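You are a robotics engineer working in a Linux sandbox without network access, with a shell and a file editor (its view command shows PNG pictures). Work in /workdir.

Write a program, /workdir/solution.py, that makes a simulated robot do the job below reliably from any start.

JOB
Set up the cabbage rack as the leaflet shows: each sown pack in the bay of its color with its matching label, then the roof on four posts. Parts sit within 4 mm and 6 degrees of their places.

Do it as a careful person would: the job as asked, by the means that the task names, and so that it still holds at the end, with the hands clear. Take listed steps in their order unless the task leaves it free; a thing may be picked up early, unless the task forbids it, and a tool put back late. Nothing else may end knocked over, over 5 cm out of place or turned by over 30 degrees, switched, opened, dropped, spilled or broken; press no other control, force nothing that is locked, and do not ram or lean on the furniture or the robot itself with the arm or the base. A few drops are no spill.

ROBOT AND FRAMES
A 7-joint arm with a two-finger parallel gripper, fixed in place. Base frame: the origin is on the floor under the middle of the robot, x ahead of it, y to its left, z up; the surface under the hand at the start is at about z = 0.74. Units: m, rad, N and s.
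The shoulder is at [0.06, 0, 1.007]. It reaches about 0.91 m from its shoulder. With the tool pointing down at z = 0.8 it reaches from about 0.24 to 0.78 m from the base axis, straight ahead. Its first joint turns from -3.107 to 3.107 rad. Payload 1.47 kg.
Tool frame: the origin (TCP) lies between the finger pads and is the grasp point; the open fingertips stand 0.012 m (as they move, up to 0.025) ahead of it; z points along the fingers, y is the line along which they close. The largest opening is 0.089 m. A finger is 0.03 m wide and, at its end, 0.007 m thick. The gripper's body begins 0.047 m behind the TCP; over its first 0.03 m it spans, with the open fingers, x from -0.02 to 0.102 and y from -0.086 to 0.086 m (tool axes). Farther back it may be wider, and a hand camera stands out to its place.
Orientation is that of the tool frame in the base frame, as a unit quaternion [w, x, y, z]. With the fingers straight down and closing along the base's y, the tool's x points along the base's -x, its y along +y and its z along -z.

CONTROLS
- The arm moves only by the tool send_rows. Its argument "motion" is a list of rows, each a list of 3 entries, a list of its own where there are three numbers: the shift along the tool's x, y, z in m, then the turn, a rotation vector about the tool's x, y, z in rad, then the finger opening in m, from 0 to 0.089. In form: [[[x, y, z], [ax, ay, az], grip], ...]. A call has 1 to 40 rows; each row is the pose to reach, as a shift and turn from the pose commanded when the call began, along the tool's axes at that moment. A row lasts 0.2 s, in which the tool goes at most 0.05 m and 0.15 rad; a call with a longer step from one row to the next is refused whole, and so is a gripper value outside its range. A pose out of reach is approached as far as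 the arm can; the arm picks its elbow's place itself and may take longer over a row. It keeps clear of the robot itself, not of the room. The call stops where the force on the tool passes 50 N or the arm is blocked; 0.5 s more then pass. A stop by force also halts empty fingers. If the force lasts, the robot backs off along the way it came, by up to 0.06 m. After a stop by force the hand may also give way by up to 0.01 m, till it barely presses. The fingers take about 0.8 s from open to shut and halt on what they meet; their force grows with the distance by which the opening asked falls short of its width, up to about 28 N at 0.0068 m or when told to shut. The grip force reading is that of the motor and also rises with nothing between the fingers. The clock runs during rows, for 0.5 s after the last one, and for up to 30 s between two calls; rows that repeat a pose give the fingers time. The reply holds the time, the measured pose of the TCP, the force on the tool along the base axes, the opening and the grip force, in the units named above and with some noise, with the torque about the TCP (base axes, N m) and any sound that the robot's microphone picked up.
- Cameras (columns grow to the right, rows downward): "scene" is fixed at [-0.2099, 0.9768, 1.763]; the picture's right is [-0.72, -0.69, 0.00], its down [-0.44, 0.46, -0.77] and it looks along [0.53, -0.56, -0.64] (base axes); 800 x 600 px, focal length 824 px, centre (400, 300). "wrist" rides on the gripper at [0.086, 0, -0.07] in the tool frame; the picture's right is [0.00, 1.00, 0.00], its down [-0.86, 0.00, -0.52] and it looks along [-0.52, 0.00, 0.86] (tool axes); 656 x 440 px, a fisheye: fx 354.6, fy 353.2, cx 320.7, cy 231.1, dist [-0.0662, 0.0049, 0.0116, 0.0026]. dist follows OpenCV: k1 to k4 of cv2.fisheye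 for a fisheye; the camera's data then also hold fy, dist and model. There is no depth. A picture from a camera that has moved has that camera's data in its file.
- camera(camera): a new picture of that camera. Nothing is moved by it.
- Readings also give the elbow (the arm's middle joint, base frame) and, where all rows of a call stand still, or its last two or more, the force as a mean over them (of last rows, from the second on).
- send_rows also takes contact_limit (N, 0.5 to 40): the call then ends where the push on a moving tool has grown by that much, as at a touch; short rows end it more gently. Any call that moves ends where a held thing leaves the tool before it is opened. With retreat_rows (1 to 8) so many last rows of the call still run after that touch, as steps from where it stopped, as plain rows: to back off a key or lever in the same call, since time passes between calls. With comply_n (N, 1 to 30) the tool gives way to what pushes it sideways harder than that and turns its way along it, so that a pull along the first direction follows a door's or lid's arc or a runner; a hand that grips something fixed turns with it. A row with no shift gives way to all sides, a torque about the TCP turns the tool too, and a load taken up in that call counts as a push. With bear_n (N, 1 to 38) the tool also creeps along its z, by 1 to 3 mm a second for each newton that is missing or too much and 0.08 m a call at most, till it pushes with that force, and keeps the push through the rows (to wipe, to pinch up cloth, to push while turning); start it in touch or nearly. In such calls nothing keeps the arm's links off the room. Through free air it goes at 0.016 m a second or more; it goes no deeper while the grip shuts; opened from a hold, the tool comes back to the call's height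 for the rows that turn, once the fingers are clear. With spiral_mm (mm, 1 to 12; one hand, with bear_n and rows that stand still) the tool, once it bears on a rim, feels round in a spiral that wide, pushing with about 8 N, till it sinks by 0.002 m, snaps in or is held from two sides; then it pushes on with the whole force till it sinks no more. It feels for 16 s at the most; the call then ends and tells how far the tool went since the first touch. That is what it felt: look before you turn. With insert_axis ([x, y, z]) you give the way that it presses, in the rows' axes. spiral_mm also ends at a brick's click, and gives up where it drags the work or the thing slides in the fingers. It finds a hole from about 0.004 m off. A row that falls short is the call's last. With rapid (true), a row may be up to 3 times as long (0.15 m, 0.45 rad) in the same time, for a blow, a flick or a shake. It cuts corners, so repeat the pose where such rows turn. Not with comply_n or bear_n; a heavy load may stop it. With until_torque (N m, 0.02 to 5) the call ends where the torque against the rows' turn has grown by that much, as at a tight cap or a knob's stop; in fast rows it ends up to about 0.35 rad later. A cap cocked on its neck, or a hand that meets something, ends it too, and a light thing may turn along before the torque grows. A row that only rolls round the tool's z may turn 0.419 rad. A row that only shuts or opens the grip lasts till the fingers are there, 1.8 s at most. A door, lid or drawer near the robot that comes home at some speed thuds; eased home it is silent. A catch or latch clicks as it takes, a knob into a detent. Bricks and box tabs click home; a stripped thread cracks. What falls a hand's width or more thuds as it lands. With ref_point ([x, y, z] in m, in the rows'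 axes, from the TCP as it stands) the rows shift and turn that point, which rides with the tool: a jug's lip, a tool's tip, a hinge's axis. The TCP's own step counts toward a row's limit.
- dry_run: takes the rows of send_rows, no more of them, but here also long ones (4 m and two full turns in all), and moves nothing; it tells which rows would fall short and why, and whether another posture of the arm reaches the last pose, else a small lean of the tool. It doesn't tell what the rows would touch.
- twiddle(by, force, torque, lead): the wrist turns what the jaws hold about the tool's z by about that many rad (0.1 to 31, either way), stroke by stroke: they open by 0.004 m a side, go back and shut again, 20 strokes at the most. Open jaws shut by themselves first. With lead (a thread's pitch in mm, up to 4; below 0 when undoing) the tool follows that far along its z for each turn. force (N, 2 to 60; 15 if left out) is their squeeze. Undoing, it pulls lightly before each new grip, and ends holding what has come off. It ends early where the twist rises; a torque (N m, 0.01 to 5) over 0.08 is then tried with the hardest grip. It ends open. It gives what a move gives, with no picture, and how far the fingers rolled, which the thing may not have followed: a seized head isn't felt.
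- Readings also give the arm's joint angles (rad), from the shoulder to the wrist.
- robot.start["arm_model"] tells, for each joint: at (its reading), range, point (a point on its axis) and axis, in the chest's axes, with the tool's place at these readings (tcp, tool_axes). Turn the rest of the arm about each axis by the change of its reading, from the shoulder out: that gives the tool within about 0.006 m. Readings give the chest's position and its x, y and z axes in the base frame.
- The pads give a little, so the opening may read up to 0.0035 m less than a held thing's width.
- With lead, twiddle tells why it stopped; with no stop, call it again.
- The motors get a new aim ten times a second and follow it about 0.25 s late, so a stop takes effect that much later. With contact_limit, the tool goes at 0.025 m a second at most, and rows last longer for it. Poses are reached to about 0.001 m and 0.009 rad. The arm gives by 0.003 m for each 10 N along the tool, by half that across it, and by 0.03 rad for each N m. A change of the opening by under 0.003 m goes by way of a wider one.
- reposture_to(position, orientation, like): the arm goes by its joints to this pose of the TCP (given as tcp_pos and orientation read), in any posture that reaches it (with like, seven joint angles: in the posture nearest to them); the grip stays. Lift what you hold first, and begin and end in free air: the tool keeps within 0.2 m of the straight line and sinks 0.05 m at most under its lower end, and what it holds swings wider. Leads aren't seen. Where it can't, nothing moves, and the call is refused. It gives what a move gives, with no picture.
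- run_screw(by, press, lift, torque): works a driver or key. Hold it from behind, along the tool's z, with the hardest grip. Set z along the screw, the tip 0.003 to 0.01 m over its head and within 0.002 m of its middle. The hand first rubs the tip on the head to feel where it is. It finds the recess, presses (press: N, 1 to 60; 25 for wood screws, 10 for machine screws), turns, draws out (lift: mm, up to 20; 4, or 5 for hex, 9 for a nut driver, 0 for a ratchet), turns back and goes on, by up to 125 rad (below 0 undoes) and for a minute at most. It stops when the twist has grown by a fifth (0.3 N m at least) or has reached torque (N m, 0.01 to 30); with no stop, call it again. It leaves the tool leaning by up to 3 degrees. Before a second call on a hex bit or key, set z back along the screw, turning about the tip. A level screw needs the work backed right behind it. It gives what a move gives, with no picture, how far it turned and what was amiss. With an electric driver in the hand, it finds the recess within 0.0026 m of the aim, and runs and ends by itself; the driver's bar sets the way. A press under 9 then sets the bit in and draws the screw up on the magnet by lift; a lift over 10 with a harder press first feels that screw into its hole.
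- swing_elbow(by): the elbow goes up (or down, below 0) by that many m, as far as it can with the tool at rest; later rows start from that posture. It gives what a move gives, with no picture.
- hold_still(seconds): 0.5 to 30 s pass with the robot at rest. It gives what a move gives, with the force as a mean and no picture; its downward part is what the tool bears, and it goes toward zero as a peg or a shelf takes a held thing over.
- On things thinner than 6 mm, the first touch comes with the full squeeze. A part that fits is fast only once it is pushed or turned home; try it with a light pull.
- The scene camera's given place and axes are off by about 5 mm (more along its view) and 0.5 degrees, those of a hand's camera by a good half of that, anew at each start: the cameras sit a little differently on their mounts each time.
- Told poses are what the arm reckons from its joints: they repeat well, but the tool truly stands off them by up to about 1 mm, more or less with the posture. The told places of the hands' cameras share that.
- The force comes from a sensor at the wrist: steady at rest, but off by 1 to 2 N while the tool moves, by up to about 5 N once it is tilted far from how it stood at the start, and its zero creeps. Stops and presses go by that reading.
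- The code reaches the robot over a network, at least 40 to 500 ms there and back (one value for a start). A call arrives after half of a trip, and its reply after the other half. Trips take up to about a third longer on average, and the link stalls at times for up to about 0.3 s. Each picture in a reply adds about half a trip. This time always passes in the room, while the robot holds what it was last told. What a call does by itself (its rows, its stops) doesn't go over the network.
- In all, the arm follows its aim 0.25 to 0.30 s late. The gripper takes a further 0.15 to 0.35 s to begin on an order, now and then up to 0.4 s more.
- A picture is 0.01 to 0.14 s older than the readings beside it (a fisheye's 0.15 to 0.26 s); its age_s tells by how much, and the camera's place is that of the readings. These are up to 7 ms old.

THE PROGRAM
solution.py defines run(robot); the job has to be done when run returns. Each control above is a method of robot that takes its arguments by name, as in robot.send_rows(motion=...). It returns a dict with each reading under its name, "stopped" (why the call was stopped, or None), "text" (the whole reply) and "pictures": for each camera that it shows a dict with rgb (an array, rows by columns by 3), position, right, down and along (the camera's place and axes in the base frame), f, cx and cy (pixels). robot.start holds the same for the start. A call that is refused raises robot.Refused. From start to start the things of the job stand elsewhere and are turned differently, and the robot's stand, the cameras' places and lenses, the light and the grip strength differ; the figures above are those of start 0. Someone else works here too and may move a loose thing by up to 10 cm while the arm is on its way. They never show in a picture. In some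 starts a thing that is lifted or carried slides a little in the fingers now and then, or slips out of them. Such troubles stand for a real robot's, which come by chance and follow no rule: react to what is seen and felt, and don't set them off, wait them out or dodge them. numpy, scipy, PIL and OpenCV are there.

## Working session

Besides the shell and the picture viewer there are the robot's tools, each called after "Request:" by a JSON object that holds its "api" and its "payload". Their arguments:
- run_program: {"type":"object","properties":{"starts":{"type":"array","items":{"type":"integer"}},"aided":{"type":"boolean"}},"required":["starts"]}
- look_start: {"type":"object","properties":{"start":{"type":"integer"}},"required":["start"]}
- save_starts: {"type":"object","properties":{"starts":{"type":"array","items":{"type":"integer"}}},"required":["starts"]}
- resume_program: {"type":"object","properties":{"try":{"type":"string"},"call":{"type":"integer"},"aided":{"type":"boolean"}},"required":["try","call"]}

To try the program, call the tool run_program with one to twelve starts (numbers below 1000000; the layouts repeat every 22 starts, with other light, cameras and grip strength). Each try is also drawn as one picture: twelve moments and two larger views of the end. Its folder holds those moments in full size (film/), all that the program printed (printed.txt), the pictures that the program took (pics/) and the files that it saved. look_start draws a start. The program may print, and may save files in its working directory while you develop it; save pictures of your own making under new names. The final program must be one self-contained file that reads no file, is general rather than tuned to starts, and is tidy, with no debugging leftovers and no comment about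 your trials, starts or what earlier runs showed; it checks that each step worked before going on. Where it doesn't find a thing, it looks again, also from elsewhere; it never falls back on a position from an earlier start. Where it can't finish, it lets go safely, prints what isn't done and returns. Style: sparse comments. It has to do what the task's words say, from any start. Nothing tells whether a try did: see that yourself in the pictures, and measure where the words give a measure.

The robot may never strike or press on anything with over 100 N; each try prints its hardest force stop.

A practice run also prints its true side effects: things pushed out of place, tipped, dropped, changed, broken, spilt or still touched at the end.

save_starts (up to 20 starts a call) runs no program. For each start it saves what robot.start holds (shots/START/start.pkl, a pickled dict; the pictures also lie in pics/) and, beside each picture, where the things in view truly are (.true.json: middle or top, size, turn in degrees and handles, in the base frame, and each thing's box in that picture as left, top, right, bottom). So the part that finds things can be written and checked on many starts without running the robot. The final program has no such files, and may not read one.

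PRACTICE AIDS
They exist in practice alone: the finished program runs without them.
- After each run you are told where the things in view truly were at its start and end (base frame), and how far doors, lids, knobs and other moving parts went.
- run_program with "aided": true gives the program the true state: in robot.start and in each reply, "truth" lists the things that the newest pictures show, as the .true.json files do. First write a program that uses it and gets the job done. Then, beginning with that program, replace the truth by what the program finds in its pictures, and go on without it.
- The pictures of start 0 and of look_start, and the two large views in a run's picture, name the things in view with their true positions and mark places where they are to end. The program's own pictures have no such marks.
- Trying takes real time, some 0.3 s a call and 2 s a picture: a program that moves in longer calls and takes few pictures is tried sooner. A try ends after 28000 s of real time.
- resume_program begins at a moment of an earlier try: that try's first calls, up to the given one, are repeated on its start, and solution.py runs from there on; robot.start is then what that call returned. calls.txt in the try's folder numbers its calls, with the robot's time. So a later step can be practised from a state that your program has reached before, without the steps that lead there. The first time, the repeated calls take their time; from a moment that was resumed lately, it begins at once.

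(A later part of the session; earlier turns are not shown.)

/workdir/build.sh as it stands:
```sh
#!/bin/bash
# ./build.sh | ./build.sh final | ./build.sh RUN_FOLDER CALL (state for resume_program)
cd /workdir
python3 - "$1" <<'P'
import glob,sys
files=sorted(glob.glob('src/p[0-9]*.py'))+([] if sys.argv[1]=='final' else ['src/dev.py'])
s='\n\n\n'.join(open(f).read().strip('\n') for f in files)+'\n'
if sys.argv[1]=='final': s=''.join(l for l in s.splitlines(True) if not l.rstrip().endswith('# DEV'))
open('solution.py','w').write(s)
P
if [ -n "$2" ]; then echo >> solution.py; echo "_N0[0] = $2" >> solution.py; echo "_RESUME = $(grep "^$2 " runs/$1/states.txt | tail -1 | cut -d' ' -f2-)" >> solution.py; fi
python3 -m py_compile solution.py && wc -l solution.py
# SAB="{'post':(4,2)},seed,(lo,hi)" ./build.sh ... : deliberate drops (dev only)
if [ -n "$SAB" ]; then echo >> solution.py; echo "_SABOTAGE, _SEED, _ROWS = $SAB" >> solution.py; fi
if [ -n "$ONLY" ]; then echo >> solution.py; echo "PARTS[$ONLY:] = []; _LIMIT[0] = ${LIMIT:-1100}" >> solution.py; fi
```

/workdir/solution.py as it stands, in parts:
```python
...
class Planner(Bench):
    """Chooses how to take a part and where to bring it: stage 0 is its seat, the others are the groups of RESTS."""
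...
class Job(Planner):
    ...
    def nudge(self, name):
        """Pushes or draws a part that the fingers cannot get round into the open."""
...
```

```bash
cd /workdir && ONLY=5 LIMIT=600 ./build.sh 037_start134 92 && cat >> solution.py <<'E'
_pick = Job.pick; _plan = Planner.plan_nudge
def _short(self, name):
    global spare_reach
    old = spare_reach; spare_reach = lambda pose: old(pose) - 0.068
    try: return _plan(self, name)
    finally: spare_reach = old; Planner.plan_nudge = _plan
def _first(self, names):
    Job.pick = _pick; self.nudge('green pack')
Job.pick = _first; Planner.plan_nudge = _short
E
```

```text
2245 solution.py
```

Request:
{"api": "resume_program", "payload": {"try": "037_start134", "call": 92, "aided": true}}

```text
start 134: the program ran to its end; ended at 348 s after 93 calls; force stops 0; side effects: none; picture: runs/039_start134/film.png
truly, at the start (base frame, m): rack base middle [0.638, 0.131, 0.76], turned -94.0 degrees; green cell pack middle [0.805, 0.398, 0.769], turned 13.0 degrees; green stake label middle [0.422, -0.201, 0.796], turned -83.0 degrees; red cell pack middle [0.568, 0.493, 0.769], turned 18.0 degrees; red stake label middle [0.41, -0.105, 0.796], turned -83.0 degrees; yellow cell pack middle [0.702, 0.536, 0.769], turned -102.0 degrees; yellow stake label middle [0.426, -0.232, 0.796], turned -83.0 degrees; blue cell pack middle [0.629, 0.363, 0.769], turned -91.0 degrees; blue stake label middle [0.411, -0.138, 0.796], turned -83.0 degrees; purple cell pack middle [0.409, 0.531, 0.769], turned 21.0 degrees; purple stake label middle [0.416, -0.169, 0.796], turned -83.0 degrees; roof post middle [0.582, -0.141, 0.849], turned -59.0 degrees; roof post middle [0.607, -0.182, 0.849], turned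 -59.0 degrees; roof post middle [0.632, -0.223, 0.849], turned -59.0 degrees; roof post middle [0.656, -0.264, 0.849], turned -59.0 degrees; rack roof middle [0.403, 0.152, 0.757], turned -88.0 degrees
truly, at the end (base frame, m): rack base middle [0.638, 0.131, 0.76], turned -94.0 degrees; green cell pack middle [0.647, 0.247, 0.779], turned -94.0 degrees; green stake label middle [0.422, -0.201, 0.796], turned -83.0 degrees; red cell pack middle [0.643, 0.187, 0.779], turned -94.0 degrees; red stake label middle [0.41, -0.105, 0.796], turned -83.0 degrees; yellow cell pack middle [0.639, 0.131, 0.779], turned -95.0 degrees; yellow stake label middle [0.426, -0.232, 0.796], turned -83.0 degrees; blue cell pack middle [0.634, 0.072, 0.779], turned -94.0 degrees; blue stake label middle [0.411, -0.138, 0.796], turned -83.0 degrees; purple cell pack middle [0.63, 0.015, 0.779], turned -94.0 degrees; purple stake label middle [0.416, -0.169, 0.796], turned -83.0 degrees; roof post middle [0.582, -0.141, 0.849], turned -59.0 degrees; roof post middle [0.607, -0.182, 0.849], turned -59.0 degrees; roof post middle [0.632, -0.223, 0.849], turned -59.0 degrees; roof post middle [0.656, -0.264, 0.849], turned -59.0 degrees; rack roof middle [0.403, 0.152, 0.757], turned -88.0 degrees
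The cabbage rack is set up.
```

```bash
cd /workdir && cut -c1-170 runs/039_start134/notes.txt | head -40
```

```text
92 0s STEP _first ['green pack']
94 178s    reposture [0.318 0.101 -0.044 1.4 0 1.6 -0.005]
94 178s    nudge green pack [0.79 0.346 0.824] [25.4 56 0] True [-0.11 0 0]
97 184s    measure green pack 0 0.971 1 [-1.05 1.67 0.0001] 0.112 T[3.2 0.3 0.0 y0.1 t0]
99 193s    STOP None [0.687 0.346 0.779] [0.681 0.347 0.825] [6.7 -0.4 12.2] 0 [0.595 0.925 -0.077 1.82 0.093 -0.559 0.028]
100 195s    STOP None [0.688 0.346 0.793] [0.695 0.346 0.804] [0.4 -0.1 -0.2] 0 [0.6 0.897 -0.08 1.83 0.105 -0.56 0.026]
102 197s STEP find_again green pack
104 203s    reposture [1 -0.141 -0.304 1.78 1.56 0.166 -1.54]
105 204s    reposture [0.911 -0.024 -0.307 1.6 0.791 0.874 -0.782]
106 206s    reposture [0.538 0.096 -0.04 1.41 0.005 1.59 -0.005]
109 211s    hunt green pack 0.826 [0.809 0.407 0.757] [0.993 -0 0.12] T[2.2 0.1 0.4 y0.3 t83]
115 218s    hunted green pack 0.905 [0.809 0.407 0.757] [0.993 -0 0.12] T[2.4 0.1 0.4 y0.6 t83]
115 218s STEP pick ['green pack']
115 218s    nudge green pack [0.786 0.396 0.81] [28.6 40 0] True [-0.11 0 0]
118 227s    confirm green pack 0.969 [-0.841 0.203 0] T[1.5 0.4 0.4 y0.4 t83]
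121 237s    STOP None [0.684 0.396 0.819] [0.689 0.396 0.833] [0.4 0.3 -0.2] 0 [0.663 0.796 -0.106 1.66 0.035 -0.003 0.082]
123 240s STEP find_again green pack
126 244s    hunt green pack 0.963 [0.701 0.405 0.757] [0.993 0 0.12] T[1.6 -1.3 0.4 y0.2 t83]
132 251s    hunted green pack 0.924 [0.701 0.405 0.757] [0.993 -0 0.12] T[1.7 -1.2 0.4 y-0.1 t83]
132 251s STEP pick ['green pack']
132 251s    plan green pack 2 0.002 [13.6 -27.6 30.8] [104 47.7 -5.9] 0.0727 False
134 258s    confirm green pack 0.863 [-0.712 -0.578 0] T[0.8 -1.3 0.4 y-1.0 t83]
137 265s    gripped green pack 0.0672 [-0.7 -0.8 3.5] [0.43 -0.357 1.58]
138 267s STEP carry
139 267s    free place 2 0.03 True -60 [0.522 0.307 0.795]
144 280s    lowered [0.661 0.449 8.22] [0.3 0.2 -0.2] 0.0584
147 284s    confirm green pack 0.688 [-4.28 1.12 0] T[14.4 -11.5 0.1 y-2.0 t83]
147 284s STEP pick ['green pack']
147 284s    plan green pack 1 0.004 [-0 -30.5 50.3] [61 -20 0] 0.042 False
150 292s    confirm green pack 0.335 [-7.62 4.32 0] T[4.5 -6.0 0.1 y3.2 t83]
153 299s    gripped green pack 0.0416 [0.3 -0.2 -0.3] [0.263 0.0146 -0.24]
154 301s STEP carry
155 301s    held green pack 0.898 0.908 [-4.97 0.647 2.13] [0.515 5.77 -0.842] T[1.1 -1.6 -0.0 y0.4 t83]
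155 301s    free place 1 0.03 True -60 [0.504 0.373 0.74]
157 308s    held green pack 0.805 0.953 [-5.74 -0.954 3.79] [-0.32 5.71 0.0786] T[1.1 1.8 2.4 y0.0 t1]!tilt6
157 308s STEP carry
158 308s    held green pack 0.793 0.952 [-0.438 -0.0151 0.0867] [-0.0138 0.489 0.0134] T[1.2 2.0 2.5 y0.1 t1]!tilt6
158 308s    free place 1 0.03 True -60 [0.504 0.373 0.74]
160 310s    held green pack 0.793 0.952 [-0.325 -0.0555 -0.132] [-0.0485 0.125 0.128] T[1.4 2.6 2.3 y0.1 t6]!tilt0
163 314s    lowered [0.538 -0.0044 3.71] [0.2 0.2 -0.3] 0.0412
```

```bash
cd /workdir; SAB="{'pack':(5,.6),'label':(5,.8),'post':(4,.6),'roof':(1,.4)},11,(5,24)" ./build.sh
```

```text
2242 solution.py
```

Request:
{"api": "run_program", "payload": {"starts": [142,143,144,145,146,147,148,149,150,151,152,153], "aided": true}}

```text
start 142: the program ran to its end; ended at 904 s after 424 calls; force stops 0; side effects: none; picture: runs/040_start142/film.png
truly, at the start (base frame, m): rack base middle [0.398, 0.467, 0.76], turned -59.0 degrees; green cell pack middle [0.217, 0.773, 0.769], turned 77.0 degrees; green stake label middle [0.52, 0.121, 0.796], turned -12.0 degrees; red cell pack middle [0.069, 0.52, 0.769], turned -42.0 degrees; red stake label middle [0.426, 0.141, 0.796], turned -12.0 degrees; yellow cell pack middle [-0.049, 0.753, 0.769], turned 96.0 degrees; yellow stake label middle [0.552, 0.114, 0.796], turned -12.0 degrees; blue cell pack middle [0.187, 0.61, 0.769], turned -47.0 degrees; blue stake label middle [0.457, 0.132, 0.796], turned -12.0 degrees; purple cell pack middle [0.013, 0.59, 0.769], turned -68.0 degrees; purple stake label middle [0.488, 0.125, 0.796], turned -12.0 degrees; roof post middle [0.602, 0.298, 0.849], turned -44.0 degrees;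 roof post middle [0.636, 0.264, 0.849], turned -44.0 degrees; roof post middle [0.671, 0.23, 0.849], turned -44.0 degrees; roof post middle [0.705, 0.197, 0.849], turned -44.0 degrees; rack roof middle [0.257, 0.303, 0.757], turned -47.0 degrees
truly, at the end (base frame, m): rack base middle [0.398, 0.467, 0.76], turned -59.0 degrees; green cell pack middle [0.338, 0.568, 0.779], turned -58.0 degrees; green stake label middle [0.374, 0.592, 0.822], turned -59.0 degrees; red cell pack middle [0.368, 0.516, 0.779], turned -59.0 degrees; red stake label middle [0.405, 0.538, 0.822], turned 121.0 degrees; yellow cell pack middle [0.398, 0.469, 0.779], turned -59.0 degrees; yellow stake label middle [0.434, 0.493, 0.822], turned -59.0 degrees; blue cell pack middle [0.429, 0.419, 0.779], turned -59.0 degrees; blue stake label middle [0.465, 0.44, 0.822], turned -59.0 degrees; purple cell pack middle [0.458, 0.369, 0.779], turned -58.0 degrees; purple stake label middle [0.494, 0.392, 0.822], turned -59.0 degrees; roof post middle [0.361, 0.627, 0.853], turned 1.0 degrees; roof post middle [0.523, 0.361, 0.853], turned -28.0 degrees; roof post middle [0.272, 0.573, 0.853], turned 107.0 degrees; roof post middle [0.434, 0.307, 0.853], turned -14.0 degrees; rack roof middle [0.398, 0.468, 0.952], turned -59.0 degrees
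The cabbage rack is set up.

start 143: the program ran to its end; ended at 664 s after 336 calls; force stops 0; side effects: none; picture: runs/040_start143/film.png
truly, at the start (base frame, m): rack base middle [0.581, 0.043, 0.76], turned -93.0 degrees; green cell pack middle [0.572, 0.391, 0.769], turned 63.0 degrees; green stake label middle [0.541, -0.306, 0.796], turned -74.0 degrees; red cell pack middle [0.421, 0.301, 0.769], turned -106.0 degrees; red stake label middle [0.515, -0.214, 0.796], turned -74.0 degrees; yellow cell pack middle [0.65, 0.513, 0.769], turned -118.0 degrees; yellow stake label middle [0.55, -0.337, 0.796], turned -74.0 degrees; blue cell pack middle [0.57, 0.287, 0.769], turned -108.0 degrees; blue stake label middle [0.521, -0.245, 0.796], turned -74.0 degrees; purple cell pack middle [0.422, 0.471, 0.769], turned 97.0 degrees; purple stake label middle [0.53, -0.276, 0.796], turned -74.0 degrees; roof post middle [0.665, -0.228, 0.849], turned -70.0 degrees; roof post middle [0.681, -0.273, 0.849], turned -70.0 degrees; roof post middle [0.697, -0.319, 0.849], turned -70.0 degrees; roof post middle [0.713, -0.364, 0.849], turned -70.0 degrees; rack roof middle [0.395, 0.045, 0.757], turned -92.0 degrees
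truly, at the end (base frame, m): rack base middle [0.581, 0.043, 0.76], turned -93.0 degrees; green cell pack middle [0.587, 0.159, 0.779], turned -93.0 degrees; red cell pack middle [0.585, 0.102, 0.779], turned -92.0 degrees; yellow cell pack middle [0.582, 0.044, 0.779], turned -93.0 degrees; blue cell pack middle [0.58, -0.015, 0.779], turned -93.0 degrees; purple cell pack middle [0.577, -0.075, 0.779], turned -93.0 degrees; purple stake label middle [0.621, -0.076, 0.822], turned -94.0 degrees; roof post middle [0.641, 0.196, 0.853], turned -33.0 degrees; roof post middle [0.625, -0.115, 0.853], turned -63.0 degrees; roof post middle [0.537, 0.201, 0.853], turned -18.0 degrees; roof post middle [0.521, -0.11, 0.853], turned -63.0 degrees; rack roof middle [0.582, 0.044, 0.952], turned -93.0 degrees; leaflet middle [0.856, 0.155, 0.873], turned -83.0 degrees
The cabbage rack is set up.

start 144: the program ran to its end; ended at 671 s after 312 calls; force stops 0; side effects: none; picture: runs/040_start144/film.png
truly, at the start (base frame, m): rack base middle [0.538, 0.074, 0.76], turned -95.0 degrees; green cell pack middle [0.62, 0.44, 0.769], turned -93.0 degrees; green stake label middle [0.397, -0.26, 0.796], turned -91.0 degrees; red cell pack middle [0.412, 0.604, 0.769], turned 62.0 degrees; red stake label middle [0.398, -0.164, 0.796], turned -91.0 degrees; yellow cell pack middle [0.326, 0.39, 0.769], turned 11.0 degrees; yellow stake label middle [0.396, -0.292, 0.796], turned -91.0 degrees; blue cell pack middle [0.594, 0.343, 0.769], turned -70.0 degrees; blue stake label middle [0.395, -0.196, 0.796], turned -91.0 degrees; purple cell pack middle [0.471, 0.433, 0.769], turned -10.0 degrees; purple stake label middle [0.395, -0.227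, 0.796], turned -91.0 degrees; roof post middle [0.712, -0.159, 0.849], turned -106.0 degrees; roof post middle [0.699, -0.205, 0.849], turned -106.0 degrees; roof post middle [0.686, -0.252, 0.849], turned -106.0 degrees; roof post middle [0.672, -0.298, 0.849], turned -106.0 degrees; rack roof middle [0.35, 0.062, 0.757], turned -91.0 degrees
truly, at the end (base frame, m): rack base middle [0.538, 0.074, 0.76], turned -95.0 degrees; green cell pack middle [0.547, 0.19, 0.779], turned -95.0 degrees; green stake label middle [0.59, 0.188, 0.822], turned -95.0 degrees; red cell pack middle [0.543, 0.133, 0.779], turned -95.0 degrees; red stake label middle [0.586, 0.129, 0.822], turned -95.0 degrees; yellow cell pack middle [0.538, 0.074, 0.779], turned -95.0 degrees; yellow stake label middle [0.582, 0.071, 0.822], turned -95.0 degrees; blue cell pack middle [0.533, 0.015, 0.779], turned -95.0 degrees; blue stake label middle [0.576, 0.011, 0.822], turned -95.0 degrees; purple cell pack middle [0.528, -0.041, 0.779], turned -94.0 degrees; purple stake label middle [0.571, -0.043, 0.822], turned -95.0 degrees; roof post middle [0.576, -0.086, 0.853], turned -95.0 degrees; roof post middle [0.602, 0.225, 0.853], turned 10.0 degrees; roof post middle [0.498, 0.233, 0.853], turned -35.0 degrees; roof post middle [0.473, -0.077, 0.853], turned -95.0 degrees; rack roof middle [0.539, 0.073, 0.952], turned -95.0 degrees
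The cabbage rack is set up.

start 145: the program ran to its end; ended at 505 s after 224 calls; force stops 0; side effects: none; picture: runs/040_start145/film.png
truly, at the start (base frame, m): rack base middle [0.546, 0.042, 0.76], turned -96.0 degrees; green cell pack middle [0.505, 0.369, 0.769], turned -92.0 degrees; green stake label middle [0.355, -0.303, 0.796], turned -91.0 degrees; red cell pack middle [0.348, 0.276, 0.769], turned -74.0 degrees; red stake label middle [0.357, -0.207, 0.796], turned -91.0 degrees; yellow cell pack middle [0.641, 0.481, 0.769], turned -95.0 degrees; yellow stake label middle [0.354, -0.335, 0.796], turned -91.0 degrees; blue cell pack middle [0.545, 0.286, 0.769], turned 102.0 degrees; blue stake label middle [0.354, -0.239, 0.796], turned -91.0 degrees; purple cell pack middle [0.35, 0.433, 0.769], turned 76.0 degrees; purple stake label middle [0.353, -0.271, 0.796], turned -91.0 degrees; roof post middle [0.594, -0.24, 0.849], turned -118.0 degrees; roof post middle [0.571, -0.283, 0.849], turned -118.0 degrees; roof post middle [0.548, -0.325, 0.849], turned -118.0 degrees; roof post middle [0.525, -0.367, 0.849], turned -118.0 degrees; rack roof middle [0.343, 0.038, 0.757], turned -89.0 degrees
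truly, at the end (base frame, m): rack base middle [0.546, 0.042, 0.76], turned -96.0 degrees; green cell pack middle [0.558, 0.158, 0.779], turned -96.0 degrees; green stake label middle [0.355, -0.303, 0.796], turned -91.0 degrees; red cell pack middle [0.552, 0.099, 0.779], turned -96.0 degrees; red stake label middle [0.357, -0.208, 0.796], turned -91.0 degrees; yellow cell pack middle [0.546, 0.041, 0.779], turned -96.0 degrees; yellow stake label middle [0.352, -0.335, 0.796], turned -91.0 degrees; blue cell pack middle [0.54, -0.015, 0.779], turned -96.0 degrees; blue stake label middle [0.354, -0.239, 0.796], turned -91.0 degrees; purple cell pack middle [0.534, -0.074, 0.779], turned -96.0 degrees; purple stake label middle [0.353, -0.271, 0.796], turned -91.0 degrees; roof post middle [0.594, -0.24, 0.849], turned -118.0 degrees; roof post middle [0.571, -0.283, 0.849], turned -118.0 degrees; roof post middle [0.548, -0.325, 0.849], turned -118.0 degrees; roof post middle [0.525, -0.367, 0.849], turned -118.0 degrees; rack roof middle [0.343, 0.038, 0.757], turned -89.0 degrees
Not done: green label, red label, yellow label, blue label, purple label, first post, second post, third post, fourth post, roof (the red label is not to be found).

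start 146: the program ran to its end; ended at 663 s after 370 calls; force stops 0; side effects: none; picture: runs/040_start146/film.png
truly, at the start (base frame, m): rack base middle [0.617, 0.144, 0.76], turned -102.0 degrees; green cell pack middle [0.726, 0.54, 0.769], turned -89.0 degrees; green stake label middle [0.404, -0.197, 0.796], turned -96.0 degrees; red cell pack middle [0.454, 0.385, 0.769], turned -89.0 degrees; red stake label middle [0.414, -0.102, 0.796], turned -96.0 degrees; yellow cell pack middle [0.508, 0.5, 0.769], turned 17.0 degrees; yellow stake label middle [0.401, -0.229, 0.796], turned -96.0 degrees; blue cell pack middle [0.637, 0.435, 0.769], turned 29.0 degrees; blue stake label middle [0.408, -0.134, 0.796], turned -96.0 degrees; purple cell pack middle [0.385, 0.508, 0.769], turned 149.0 degrees; purple stake label middle [0.405, -0.165, 0.796], turned -96.0 degrees; roof post middle [0.618, -0.105, 0.849], turned -113.0 degrees; roof post middle [0.6, -0.149, 0.849], turned -113.0 degrees; roof post middle [0.581, -0.193, 0.849], turned -113.0 degrees; roof post middle [0.562, -0.237, 0.849], turned -113.0 degrees; rack roof middle [0.416, 0.153, 0.757], turned -93.0 degrees
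truly, at the end (base frame, m): rack base middle [0.617, 0.144, 0.76], turned -102.0 degrees; green cell pack middle [0.641, 0.259, 0.779], turned -102.0 degrees; green stake label middle [0.684, 0.252, 0.822], turned -102.0 degrees; red cell pack middle [0.628, 0.199, 0.779], turned -102.0 degrees; yellow cell pack middle [0.618, 0.144, 0.779], turned -102.0 degrees; yellow stake label middle [0.661, 0.135, 0.822], turned -102.0 degrees; blue cell pack middle [0.606, 0.087, 0.779], turned -102.0 degrees; blue stake label middle [0.647, 0.078, 0.822], turned -102.0 degrees; purple cell pack middle [0.593, 0.03, 0.779], turned -102.0 degrees; purple stake label middle [0.635, 0.019, 0.822], turned -101.0 degrees; roof post middle [0.534, 0.002, 0.853], turned -101.0 degrees; roof post middle [0.597, 0.307, 0.853], turned -98.0 degrees; roof post middle [0.636, -0.019, 0.853], turned -117.0 degrees; roof post middle [0.699, 0.287, 0.853], turned -87.0 degrees; rack roof middle [0.616, 0.144, 0.952], turned -102.0 degrees; leaflet middle [0.846, 0.186, 0.873], turned -91.0 degrees
The cabbage rack is set up.

start 147: the program ran to its end; ended at 1157 s after 483 calls; force stops 0; side effects: none; picture: runs/040_start147/film.png
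truly, at the start (base frame, m): rack base middle [0.437, 0.401, 0.76], turned -46.0 degrees; green cell pack middle [0.254, 0.587, 0.769], turned -62.0 degrees; green stake label middle [0.568, 0.069, 0.796], turned -68.0 degrees; red cell pack middle [0.13, 0.424, 0.769], turned 120.0 degrees; red stake label middle [0.531, 0.158, 0.796], turned -68.0 degrees; yellow cell pack middle [0.091, 0.619, 0.769], turned -13.0 degrees; yellow stake label middle [0.58, 0.04, 0.796], turned -68.0 degrees; blue cell pack middle [0.139, 0.8, 0.769], turned -68.0 degrees; blue stake label middle [0.541, 0.128, 0.796], turned -68.0 degrees; purple cell pack middle [0.044, 0.505, 0.769], turned -125.0 degrees; purple stake label middle [0.553, 0.098, 0.796], turned -68.0 degrees; roof post middle [0.617, 0.198, 0.849], turned -41.0 degrees; roof post middle [0.654, 0.166, 0.849], turned -41.0 degrees; roof post middle [0.69, 0.135, 0.849], turned -41.0 degrees; roof post middle [0.727, 0.104, 0.849], turned -41.0 degrees; rack roof middle [0.309, 0.273, 0.757], turned -51.0 degrees
truly, at the end (base frame, m): rack base middle [0.437, 0.401, 0.76], turned -46.0 degrees; yellow cell pack middle [0.439, 0.402, 0.779], turned -46.0 degrees; blue cell pack middle [0.479, 0.36, 0.779], turned -47.0 degrees; purple cell pack middle [0.518, 0.319, 0.779], turned -45.0 degrees; roof post middle [0.366, 0.549, 0.853], turned 7.0 degrees; roof post middle [0.583, 0.325, 0.853], turned -32.0 degrees; roof post middle [0.291, 0.477, 0.853], turned 18.0 degrees; roof post middle [0.508, 0.252, 0.853], turned -16.0 degrees; rack roof middle [0.437, 0.402, 0.952], turned -46.0 degrees; leaflet middle [0.533, 0.632, 0.873], turned -52.0 degrees
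The cabbage rack is set up.

start 148: the program ran to its end; ended at 994 s after 481 calls; force stops 0; side effects: none; picture: runs/040_start148/film.png
truly, at the start (base frame, m): rack base middle [0.545, 0.187, 0.76], turned -89.0 degrees; green cell pack middle [0.508, 0.581, 0.769], turned -104.0 degrees; green stake label middle [0.348, -0.115, 0.796], turned -87.0 degrees; red cell pack middle [0.351, 0.437, 0.769], turned -100.0 degrees; red stake label middle [0.343, -0.019, 0.796], turned -87.0 degrees; yellow cell pack middle [0.54, 0.719, 0.769], turned -77.0 degrees; yellow stake label middle [0.349, -0.147, 0.796], turned -87.0 degrees; blue cell pack middle [0.591, 0.439, 0.769], turned -87.0 degrees; blue stake label middle [0.342, -0.051, 0.796], turned -87.0 degrees; purple cell pack middle [0.348, 0.605, 0.769], turned 26.0 degrees; purple stake label middle [0.344, -0.083, 0.796], turned -87.0 degrees; roof post middle [0.557, -0.05, 0.849], turned -83.0 degrees; roof post middle [0.563, -0.098, 0.849], turned -83.0 degrees; roof post middle [0.568, -0.146, 0.849], turned -83.0 degrees; roof post middle [0.574, -0.193, 0.849], turned -83.0 degrees; rack roof middle [0.363, 0.203, 0.757], turned -85.0 degrees
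truly, at the end (base frame, m): rack base middle [0.545, 0.187, 0.76], turned -89.0 degrees; green cell pack middle [0.542, 0.304, 0.779], turned -88.0 degrees; green stake label middle [0.585, 0.306, 0.822], turned -89.0 degrees; red cell pack middle [0.544, 0.245, 0.779], turned -91.0 degrees; red stake label middle [0.588, 0.245, 0.822], turned -90.0 degrees; yellow cell pack middle [0.544, 0.187, 0.779], turned -89.0 degrees; yellow stake label middle [0.586, 0.188, 0.822], turned -89.0 degrees; blue cell pack middle [0.546, 0.128, 0.779], turned -88.0 degrees; blue stake label middle [0.59, 0.129, 0.822], turned -88.0 degrees; purple cell pack middle [0.548, 0.072, 0.779], turned -89.0 degrees; purple stake label middle [0.592, 0.074, 0.822], turned -89.0 degrees; roof post middle [0.594, 0.344, 0.853], turned -29.0 degrees; roof post middle [0.599, 0.032, 0.853], turned -59.0 degrees; roof post middle [0.49, 0.343, 0.853], turned 77.0 degrees; roof post middle [0.495, 0.03, 0.853], turned -59.0 degrees; rack roof middle [0.545, 0.188, 0.952], turned -89.0 degrees
The cabbage rack is set up.

start 149: the program ran to its end; ended at 731 s after 375 calls; force stops 0; side effects: none; picture: runs/040_start149/film.png
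truly, at the start (base frame, m): rack base middle [0.662, 0.159, 0.76], turned -92.0 degrees; green cell pack middle [0.694, 0.498, 0.769], turned -88.0 degrees; green stake label middle [0.579, -0.163, 0.796], turned -90.0 degrees; red cell pack middle [0.433, 0.384, 0.769], turned -87.0 degrees; red stake label middle [0.58, -0.067, 0.796], turned -90.0 degrees; yellow cell pack middle [0.596, 0.609, 0.769], turned -109.0 degrees; yellow stake label middle [0.579, -0.195, 0.796], turned -90.0 degrees; blue cell pack middle [0.722, 0.417, 0.769], turned -110.0 degrees; blue stake label middle [0.577, -0.099, 0.796], turned -90.0 degrees; purple cell pack middle [0.457, 0.503, 0.769], turned -137.0 degrees; purple stake label middle [0.577, -0.131, 0.796], turned -90.0 degrees; roof post middle [0.671, -0.107, 0.849], turned -74.0 degrees; roof post middle [0.684, -0.153, 0.849], turned -74.0 degrees; roof post middle [0.698, -0.199, 0.849], turned -74.0 degrees; roof post middle [0.711, -0.245, 0.849], turned -74.0 degrees; rack roof middle [0.461, 0.165, 0.757], turned -92.0 degrees
truly, at the end (base frame, m): rack base middle [0.662, 0.159, 0.76], turned -92.0 degrees; green cell pack middle [0.666, 0.276, 0.779], turned -92.0 degrees; green stake label middle [0.709, 0.275, 0.822], turned 88.0 degrees; red cell pack middle [0.665, 0.218, 0.779], turned -92.0 degrees; yellow cell pack middle [0.664, 0.159, 0.779], turned -92.0 degrees; blue cell pack middle [0.661, 0.103, 0.779], turned -92.0 degrees; purple cell pack middle [0.659, 0.042, 0.779], turned -91.0 degrees; roof post middle [0.719, 0.313, 0.853], turned -32.0 degrees; roof post middle [0.708, 0.001, 0.853], turned -61.0 degrees; roof post middle [0.615, 0.317, 0.853], turned -77.0 degrees; roof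 post middle [0.604, 0.004, 0.853], turned -61.0 degrees; rack roof middle [0.663, 0.16, 0.952], turned -92.0 degrees
The cabbage rack is set up.

start 150: the program ran to its end; ended at 906 s after 449 calls; force stops 0; side effects: none; picture: runs/040_start150/film.png
truly, at the start (base frame, m): rack base middle [0.609, 0.192, 0.76], turned -77.0 degrees; green cell pack middle [0.664, 0.538, 0.769], turned -79.0 degrees; green stake label middle [0.436, -0.145, 0.796], turned -92.0 degrees; red cell pack middle [0.41, 0.422, 0.769], turned -60.0 degrees; red stake label middle [0.44, -0.049, 0.796], turned -92.0 degrees; yellow cell pack middle [0.51, 0.644, 0.769], turned -31.0 degrees; yellow stake label middle [0.435, -0.177, 0.796], turned -92.0 degrees; blue cell pack middle [0.613, 0.459, 0.769], turned -80.0 degrees; blue stake label middle [0.436, -0.081, 0.796], turned -92.0 degrees; purple cell pack middle [0.407, 0.563, 0.769], turned 171.0 degrees; purple stake label middle [0.435, -0.113, 0.796], turned -92.0 degrees; roof post middle [0.633, -0.09, 0.849], turned -113.0 degrees; roof post middle [0.614, -0.134, 0.849], turned -113.0 degrees; roof post middle [0.595, -0.178, 0.849], turned -113.0 degrees; roof post middle [0.576, -0.222, 0.849], turned -113.0 degrees; rack roof middle [0.398, 0.178, 0.757], turned -88.0 degrees
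truly, at the end (base frame, m): rack base middle [0.61, 0.192, 0.76], turned -77.0 degrees; green cell pack middle [0.583, 0.306, 0.779], turned -77.0 degrees; red cell pack middle [0.597, 0.247, 0.779], turned -78.0 degrees; yellow cell pack middle [0.61, 0.192, 0.779], turned -77.0 degrees; blue cell pack middle [0.624, 0.134, 0.779], turned -77.0 degrees; purple cell pack middle [0.636, 0.078, 0.779], turned -77.0 degrees; purple stake label middle [0.677, 0.087, 0.822], turned -77.0 degrees; roof post middle [0.594, 0.028, 0.853], turned -107.0 degrees; roof post middle [0.523, 0.332, 0.853], turned -78.0 degrees; roof post middle [0.695, 0.051, 0.853], turned -108.0 degrees; roof post middle [0.625, 0.355, 0.853], turned -77.0 degrees; rack roof middle [0.611, 0.191, 0.952], turned -77.0 degrees; leaflet middle [0.856, 0.204, 0.873], turned -93.0 degrees
The cabbage rack is set up.

start 151: the program ran to its end; ended at 746 s after 365 calls; force stops 0; side effects: none; picture: runs/040_start151/film.png
truly, at the start (base frame, m): rack base middle [0.612, 0.099, 0.76], turned -90.0 degrees; green cell pack middle [0.61, 0.408, 0.769], turned -97.0 degrees; green stake label middle [0.493, -0.27, 0.796], turned -91.0 degrees; red cell pack middle [0.452, 0.329, 0.769], turned 74.0 degrees; red stake label middle [0.494, -0.174, 0.796], turned -91.0 degrees; yellow cell pack middle [0.593, 0.54, 0.769], turned 114.0 degrees; yellow stake label middle [0.492, -0.302, 0.796], turned -91.0 degrees; blue cell pack middle [0.597, 0.342, 0.769], turned 91.0 degrees; blue stake label middle [0.491, -0.206, 0.796], turned -91.0 degrees; purple cell pack middle [0.414, 0.505, 0.769], turned 11.0 degrees; purple stake label middle [0.491, -0.238,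 0.796], turned -91.0 degrees; roof post middle [0.619, -0.201, 0.849], turned -104.0 degrees; roof post middle [0.607, -0.247, 0.849], turned -104.0 degrees; roof post middle [0.596, -0.294, 0.849], turned -104.0 degrees; roof post middle [0.584, -0.34, 0.849], turned -104.0 degrees; rack roof middle [0.431, 0.087, 0.757], turned -94.0 degrees
truly, at the end (base frame, m): rack base middle [0.612, 0.099, 0.76], turned -90.0 degrees; green cell pack middle [0.613, 0.215, 0.779], turned -90.0 degrees; green stake label middle [0.657, 0.215, 0.822], turned 90.0 degrees; red cell pack middle [0.613, 0.157, 0.779], turned -90.0 degrees; red stake label middle [0.657, 0.157, 0.822], turned -90.0 degrees; yellow cell pack middle [0.613, 0.098, 0.779], turned -91.0 degrees; blue cell pack middle [0.613, 0.04, 0.779], turned -90.0 degrees; purple cell pack middle [0.613, -0.017, 0.779], turned -90.0 degrees; roof post middle [0.664, 0.255, 0.853], turned -45.0 degrees; roof post middle [0.662, -0.057, 0.853], turned -75.0 degrees; roof post middle [0.56, 0.255, 0.853], turned -30.0 degrees; roof post middle [0.559, -0.057, 0.853], turned -75.0 degrees; rack roof middle [0.613, 0.1, 0.952], turned -90.0 degrees; leaflet middle [0.828, 0.184, 0.873], turned -95.0 degrees
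The cabbage rack is set up.

start 152: the program ran to its end; ended at 696 s after 364 calls; force stops 0; side effects: none; picture: runs/040_start152/film.png
truly, at the start (base frame, m): rack base middle [0.574, -0.003, 0.76], turned -90.0 degrees; green cell pack middle [0.562, 0.333, 0.769], turned -89.0 degrees; green stake label middle [0.435, -0.301, 0.796], turned -80.0 degrees; red cell pack middle [0.354, 0.312, 0.769], turned 62.0 degrees; red stake label middle [0.418, -0.206, 0.796], turned -80.0 degrees; yellow cell pack middle [0.452, 0.454, 0.769], turned 23.0 degrees; yellow stake label middle [0.44, -0.332, 0.796], turned -80.0 degrees; blue cell pack middle [0.642, 0.244, 0.769], turned -63.0 degrees; blue stake label middle [0.421, -0.238, 0.796], turned -80.0 degrees; purple cell pack middle [0.686, 0.412, 0.769], turned 9.0 degrees; purple stake label middle [0.426, -0.269, 0.796], turned -80.0 degrees; roof post middle [0.606, -0.223, 0.849], turned -82.0 degrees; roof post middle [0.613, -0.27, 0.849], turned -82.0 degrees; roof post middle [0.62, -0.318, 0.849], turned -82.0 degrees; roof post middle [0.627, -0.365, 0.849], turned -82.0 degrees; rack roof middle [0.369, 0.039, 0.757], turned -88.0 degrees
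truly, at the end (base frame, m): rack base middle [0.574, -0.003, 0.76], turned -90.0 degrees; green cell pack middle [0.575, 0.115, 0.779], turned -90.0 degrees; green stake label middle [0.619, 0.116, 0.822], turned -91.0 degrees; red cell pack middle [0.574, 0.056, 0.779], turned -90.0 degrees; red stake label middle [0.616, 0.055, 0.822], turned -90.0 degrees; yellow cell pack middle [0.574, -0.002, 0.779], turned -90.0 degrees; yellow stake label middle [0.617, -0.003, 0.822], turned -90.0 degrees; blue cell pack middle [0.574, -0.06, 0.779], turned -90.0 degrees; blue stake label middle [0.616, -0.061, 0.822], turned -90.0 degrees; purple cell pack middle [0.575, -0.118, 0.779], turned -90.0 degrees; purple stake label middle [0.618, -0.118, 0.822], turned 90.0 degrees; roof post middle [0.625, 0.153, 0.853], turned -45.0 degrees; roof post middle [0.625, -0.159, 0.853], turned -75.0 degrees; roof post middle [0.521, 0.153, 0.853], turned -30.0 degrees; roof post middle [0.521, -0.158, 0.853], turned -56.0 degrees; rack roof middle [0.371, 0.021, 0.757], turned -82.0 degrees
Not done: roof (the roof cannot be got at).

start 153: the program ran to its end; ended at 595 s after 324 calls; force stops 0; side effects: none; picture: runs/040_start153/film.png
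truly, at the start (base frame, m): rack base middle [0.546, 0.075, 0.76], turned -86.0 degrees; green cell pack middle [0.596, 0.578, 0.769], turned -103.0 degrees; green stake label middle [0.351, -0.259, 0.796], turned -88.0 degrees; red cell pack middle [0.346, 0.328, 0.769], turned -76.0 degrees; red stake label middle [0.348, -0.163, 0.796], turned -88.0 degrees; yellow cell pack middle [0.57, 0.448, 0.769], turned 158.0 degrees; yellow stake label middle [0.352, -0.291, 0.796], turned -88.0 degrees; blue cell pack middle [0.591, 0.335, 0.769], turned -90.0 degrees; blue stake label middle [0.346, -0.195, 0.796], turned -88.0 degrees; purple cell pack middle [0.399, 0.447, 0.769], turned -93.0 degrees; purple stake label middle [0.347, -0.227, 0.796], turned -88.0 degrees; roof post middle [0.506, -0.19, 0.849], turned -58.0 degrees; roof post middle [0.531, -0.231, 0.849], turned -58.0 degrees; roof post middle [0.556, -0.272, 0.849], turned -58.0 degrees; roof post middle [0.581, -0.313, 0.849], turned -58.0 degrees; rack roof middle [0.351, 0.083, 0.757], turned -86.0 degrees
truly, at the end (base frame, m): rack base middle [0.546, 0.075, 0.76], turned -86.0 degrees; green cell pack middle [0.536, 0.191, 0.779], turned -85.0 degrees; red cell pack middle [0.541, 0.131, 0.779], turned -85.0 degrees; yellow cell pack middle [0.545, 0.076, 0.779], turned -86.0 degrees; blue cell pack middle [0.551, 0.015, 0.779], turned -86.0 degrees; purple cell pack middle [0.556, -0.041, 0.779], turned -86.0 degrees; roof post middle [0.586, 0.234, 0.853], turned -10.0 degrees; roof post middle [0.61, -0.077, 0.853], turned -41.0 degrees; roof post middle [0.482, 0.226, 0.853], turned 4.0 degrees; roof post middle [0.506, -0.085, 0.853], turned -41.0 degrees; rack roof middle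 [0.547, 0.073, 0.952], turned -86.0 degrees; leaflet middle [0.775, 0.127, 0.873], turned -92.0 degrees
The cabbage rack is set up.
```

```bash
cd /workdir; grep -n -m1 -A45 'SABOTAGE' runs/040_start145/notes.txt | cut -c1-160 | cut -d- -f2- | head -60; echo; grep -A30 'LOST roof' runs/040_start152/notes.txt | cut -c1-160 | head -30
```

```text
71:116 260s SABOTAGE row 6 of 20
117 264s    SOUND ['thud']
118 267s    STOP sabotage [0.63 0.249 0.897] [0.542 0.0418 0.867] [0.6 0.6 1.1] 0 [0.321 0.422 0.145 1.77 -0.304 0.742 0.738]
118 267s SETBACK the arm was stopped on its way
119 268s LOST yellow pack [0.633 0.248 0.836]
121 270s STEP find_again yellow pack
124 276s STEP pick ['yellow pack']
124 276s    plan yellow pack 0 0.004 [-0 -0 56.8] [-13.4 -0 0] 0.042 False
127 282s    measure yellow pack 0 0.862 0.868 [-0.42 -0.325 0.0001] 0.0876 T[-0.2 -0.1 0.0 y-0.3 t0]
130 287s    measure yellow pack 0 0.954 0.765 [-0.352 -0.0915 0.0003] 0.0831 T[-0.5 -0.2 0.0 y-0.2 t0]
131 291s    gripped yellow pack 0.0411 [-0.1 0.4 0.3] [-0.0151 0.0384 -0.3]
132 293s STEP carry
134 297s    held yellow pack 1 0.796 [-0.424 0.743 0.339] [0.0591 0.186 0.169] T[-0.2 0.2 0.0 y0.2 t0]
134 297s    held yellow pack 1 0.795 [-0.434 0.743 0.34] [0.0569 0.2 0.171] T[-0.2 0.2 0.0 y0.2 t0]
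134 297s    measure rack 0 0.625 0.79 [0.0932 -0.361 0.0007] -0.159 T[-0.9 -0.9 0.0 y-0.0 t0]
134 297s    own edges 0.579 [0.172 0.288 -0.0002] T[-0.7 -0.6 0.0 y0.2 t0]
140 310s    lowered [0.675 -0.0305 0.64] [-0.3 0.5 1.1] 0.0411
143 314s    seated yellow pack 0.931 [0.648 0.336 0.746] 0.377 True T[-0.6 -0.6 0.7 y0.3 t0]
143 314s STEP prepare label
145 319s    measure label block 0 0.675 0.76 [-0.0415 -0.24 0] -0.081 
145 319s    colours (3, 0, 4, 1, 2) [0.197 0.194 0.167 0.229 0.292]
145 319s STEP pick ['red label', 'blue label', 'purple label', 'green label', 'yellow label']
145 319s    plan red label 0 0.004 [0 0 75] [-91 0 0] 0.002 False
148 326s    measure label block 0 1 0.997 [0.29 -0.126 0.0001] -0.214 
151 334s    gripped red label 0.002 [0.1 0.6 0.9] [0.206 0.115 -0.2]
152 337s STEP carry
153 339s    STOP stopped in row 8: the held thing left the tool; the commanded pose is now the measured one [0.443 -0.136 0.908] [0.551 0.0989 0.909] [0.8 3.
153 339s SETBACK the arm was stopped on its way
154 341s LOST red label [0.44 -0.139 0.834]
156 342s STEP find_again red label
159 350s    hunt red label 0.617 [0.571 0.0716 0.8] [0.801 -0.556 -0.223] T[213.7 279.6 4.0 y21.9 t2]!tilt103
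165 361s    measure rack 0 0.757 0.984 [0.815 0.238 0.0002] 0.0271 T[-0.0 -0.7 0.0 y0.0 t0]
165 361s    own edges 0.71 [-0.0446 0.133 -0] T[-0.1 -0.5 0.0 y0.2 t0]
165 361s    hunted red label 0 [0.568 0.0902 0.753] [-0.0693 -0.964 0.256] T[210.6 298.2 -43.4 y42.7 t2]!tilt75
167 366s    hunt red label 0.3 [0.247 0.209 0.764] [0.469 -0.82 -0.329] T[-109.9 417.0 -32.2 y-80.9 t2]!tilt109
173 377s    hunted red label 0 [0.33 0.315 0.744] [0.153 -0.985 0.0854] T[-27.1 522.8 -51.6 y-46.1 t2]!tilt85
175 384s    hunt red label 0.023 [0.82 0.234 0.763] [-0.883 0.378 -0.279] T[462.8 442.2 -33.4 y69.5 t2]!tilt106
177 390s    hunt red label 0.275 [0.571 0.078 0.796] [0.311 0.688 -0.655] T[214.0 286.0 0.5 y-60.3 t2]!tilt131
183 401s    measure rack 0 0.761 0.984 [0.0506 -0.448 0.0001] -0.195 T[-0.0 -1.0 0.0 y0.0 t0]
183 401s    own edges 0.733 [-0.0927 0.108 -0] T[-0.1 -0.9 0.0 y0.2 t0]
183 401s    hunted red label 0.0785 [0.317 -0.214 0.778] [-0.678 -0.0544 0.733] T[-40.4 -6.1 -18.0 y-2.8 t2]!tilt43
185 408s    hunt red label 0.128 [0.297 -0.0712 0.745] [-0.145 -0.988 -0.0578] T[-60.4 136.8 -51.5 y83.4 t2]!tilt93
187 413s    hunt red label 0.0374 [0.334 -0.263 0.756] [-0.993 -0.0249 -0.116] T[-23.5 -54.8 -39.8 y14.7 t2]!tilt97
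189 419s    hunt red label 0 [0.395 0.217 0.74] [-0 -1 -0] T[38.4 425.1 -56.5 y-7.0 t2]!tilt90
191 427s    hunt red label 0 [0.356 -0.258 0.752] [-0.0524 0.971 -0.232] T[-1.0 -50.1 -44.3 y86.3 t2]!tilt103
191 427s SETBACK the red label is not to be found

298 596s LOST roof [0.545 0.0055 0.982]
300 597s    measure rack 0 0.827 0.818 [-0.796 -0.19 -0.0001] 0.00452 T[-0.9 -0.6 0.0 y0.2 t0]
300 597s    own edges 0.807 [0.101 -0.0632 -0] T[-0.8 -0.7 0.0 y0.1 t0]
300 597s STEP find_again roof
303 602s    hunt roof 0.826 [0.368 0.0197 0.758] [-0 -0 1] T[-2.9 -1.3 11.8 y0.3 t180]!tilt0
309 610s    measure label block 0 0.904 0.925 [0.597 -0.192 0] -0.382 
309 610s    hunted roof 0.994 [0.417 0.0267 0.934] [-0.969 -0.245 0.012] T[42.1 15.9 177.6 y-74.3 t180]!tilt89
309 610s STEP pick ['roof']
309 610s SETBACK the roof cannot be got at
312 616s STEP find_again roof
314 618s    hunt roof 0.844 [0.37 0.0204 0.761] [-0 0 1] T[-0.6 -0.6 15.2 y0.5 t180]!tilt0
320 625s    measure label block 0 0.928 0.917 [0.215 0.0934 0] 0.0707 
320 625s    hunted roof 0.995 [0.42 0.0287 0.944] [-0.969 -0.245 0.0091] T[46.6 18.4 187.4 y-83.8 t180]!tilt89
320 625s STEP pick ['roof']
320 625s SETBACK the roof cannot be got at
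323 631s STEP find_again roof
325 633s STEP pick ['roof']
325 633s    plan roof 0 0.004 [0 -0 39.5] [8.4 0 -0] 0.02 False
328 638s    measure roof 0 0.237 0.774 [-6.81 8.06 0] -0.0295 T[-5.9 -1.4 0.0 y0.4 t180]!tilt0
328 638s    searched roof 0.523 [-6.82 8.08 0]
328 638s STEP find_again roof
331 643s STEP pick ['roof']
331 643s    plan roof 0 0.004 [-0 0 39.5] [9.69 0 -0] 0.02 False
334 648s    measure roof 0 0.266 0.774 [-4.12 8.05 0.0001] -1.4 T[-5.5 -1.5 0.0 y0.3 t180]!tilt0
334 648s    searched roof 0.534 [-4.13 8.09 0]
334 648s STEP find_again roof
337 654s    hunt roof 0.852 [0.37 0.0201 0.758] [-0 0 1] T[-1.1 -0.9 12.5 y0.8 t180]!tilt0
343 661s    measure label block 0 0.916 0.924 [-0.0689 0.0039 0] -0.0839 
343 661s    hunted roof 0.602 [0.416 -0.0889 0.941] [0.974 -0.204 0.101] T[42.9 -120.6 184.7 y43.6 t180]!tilt84
343 661s STEP pick ['roof']
```

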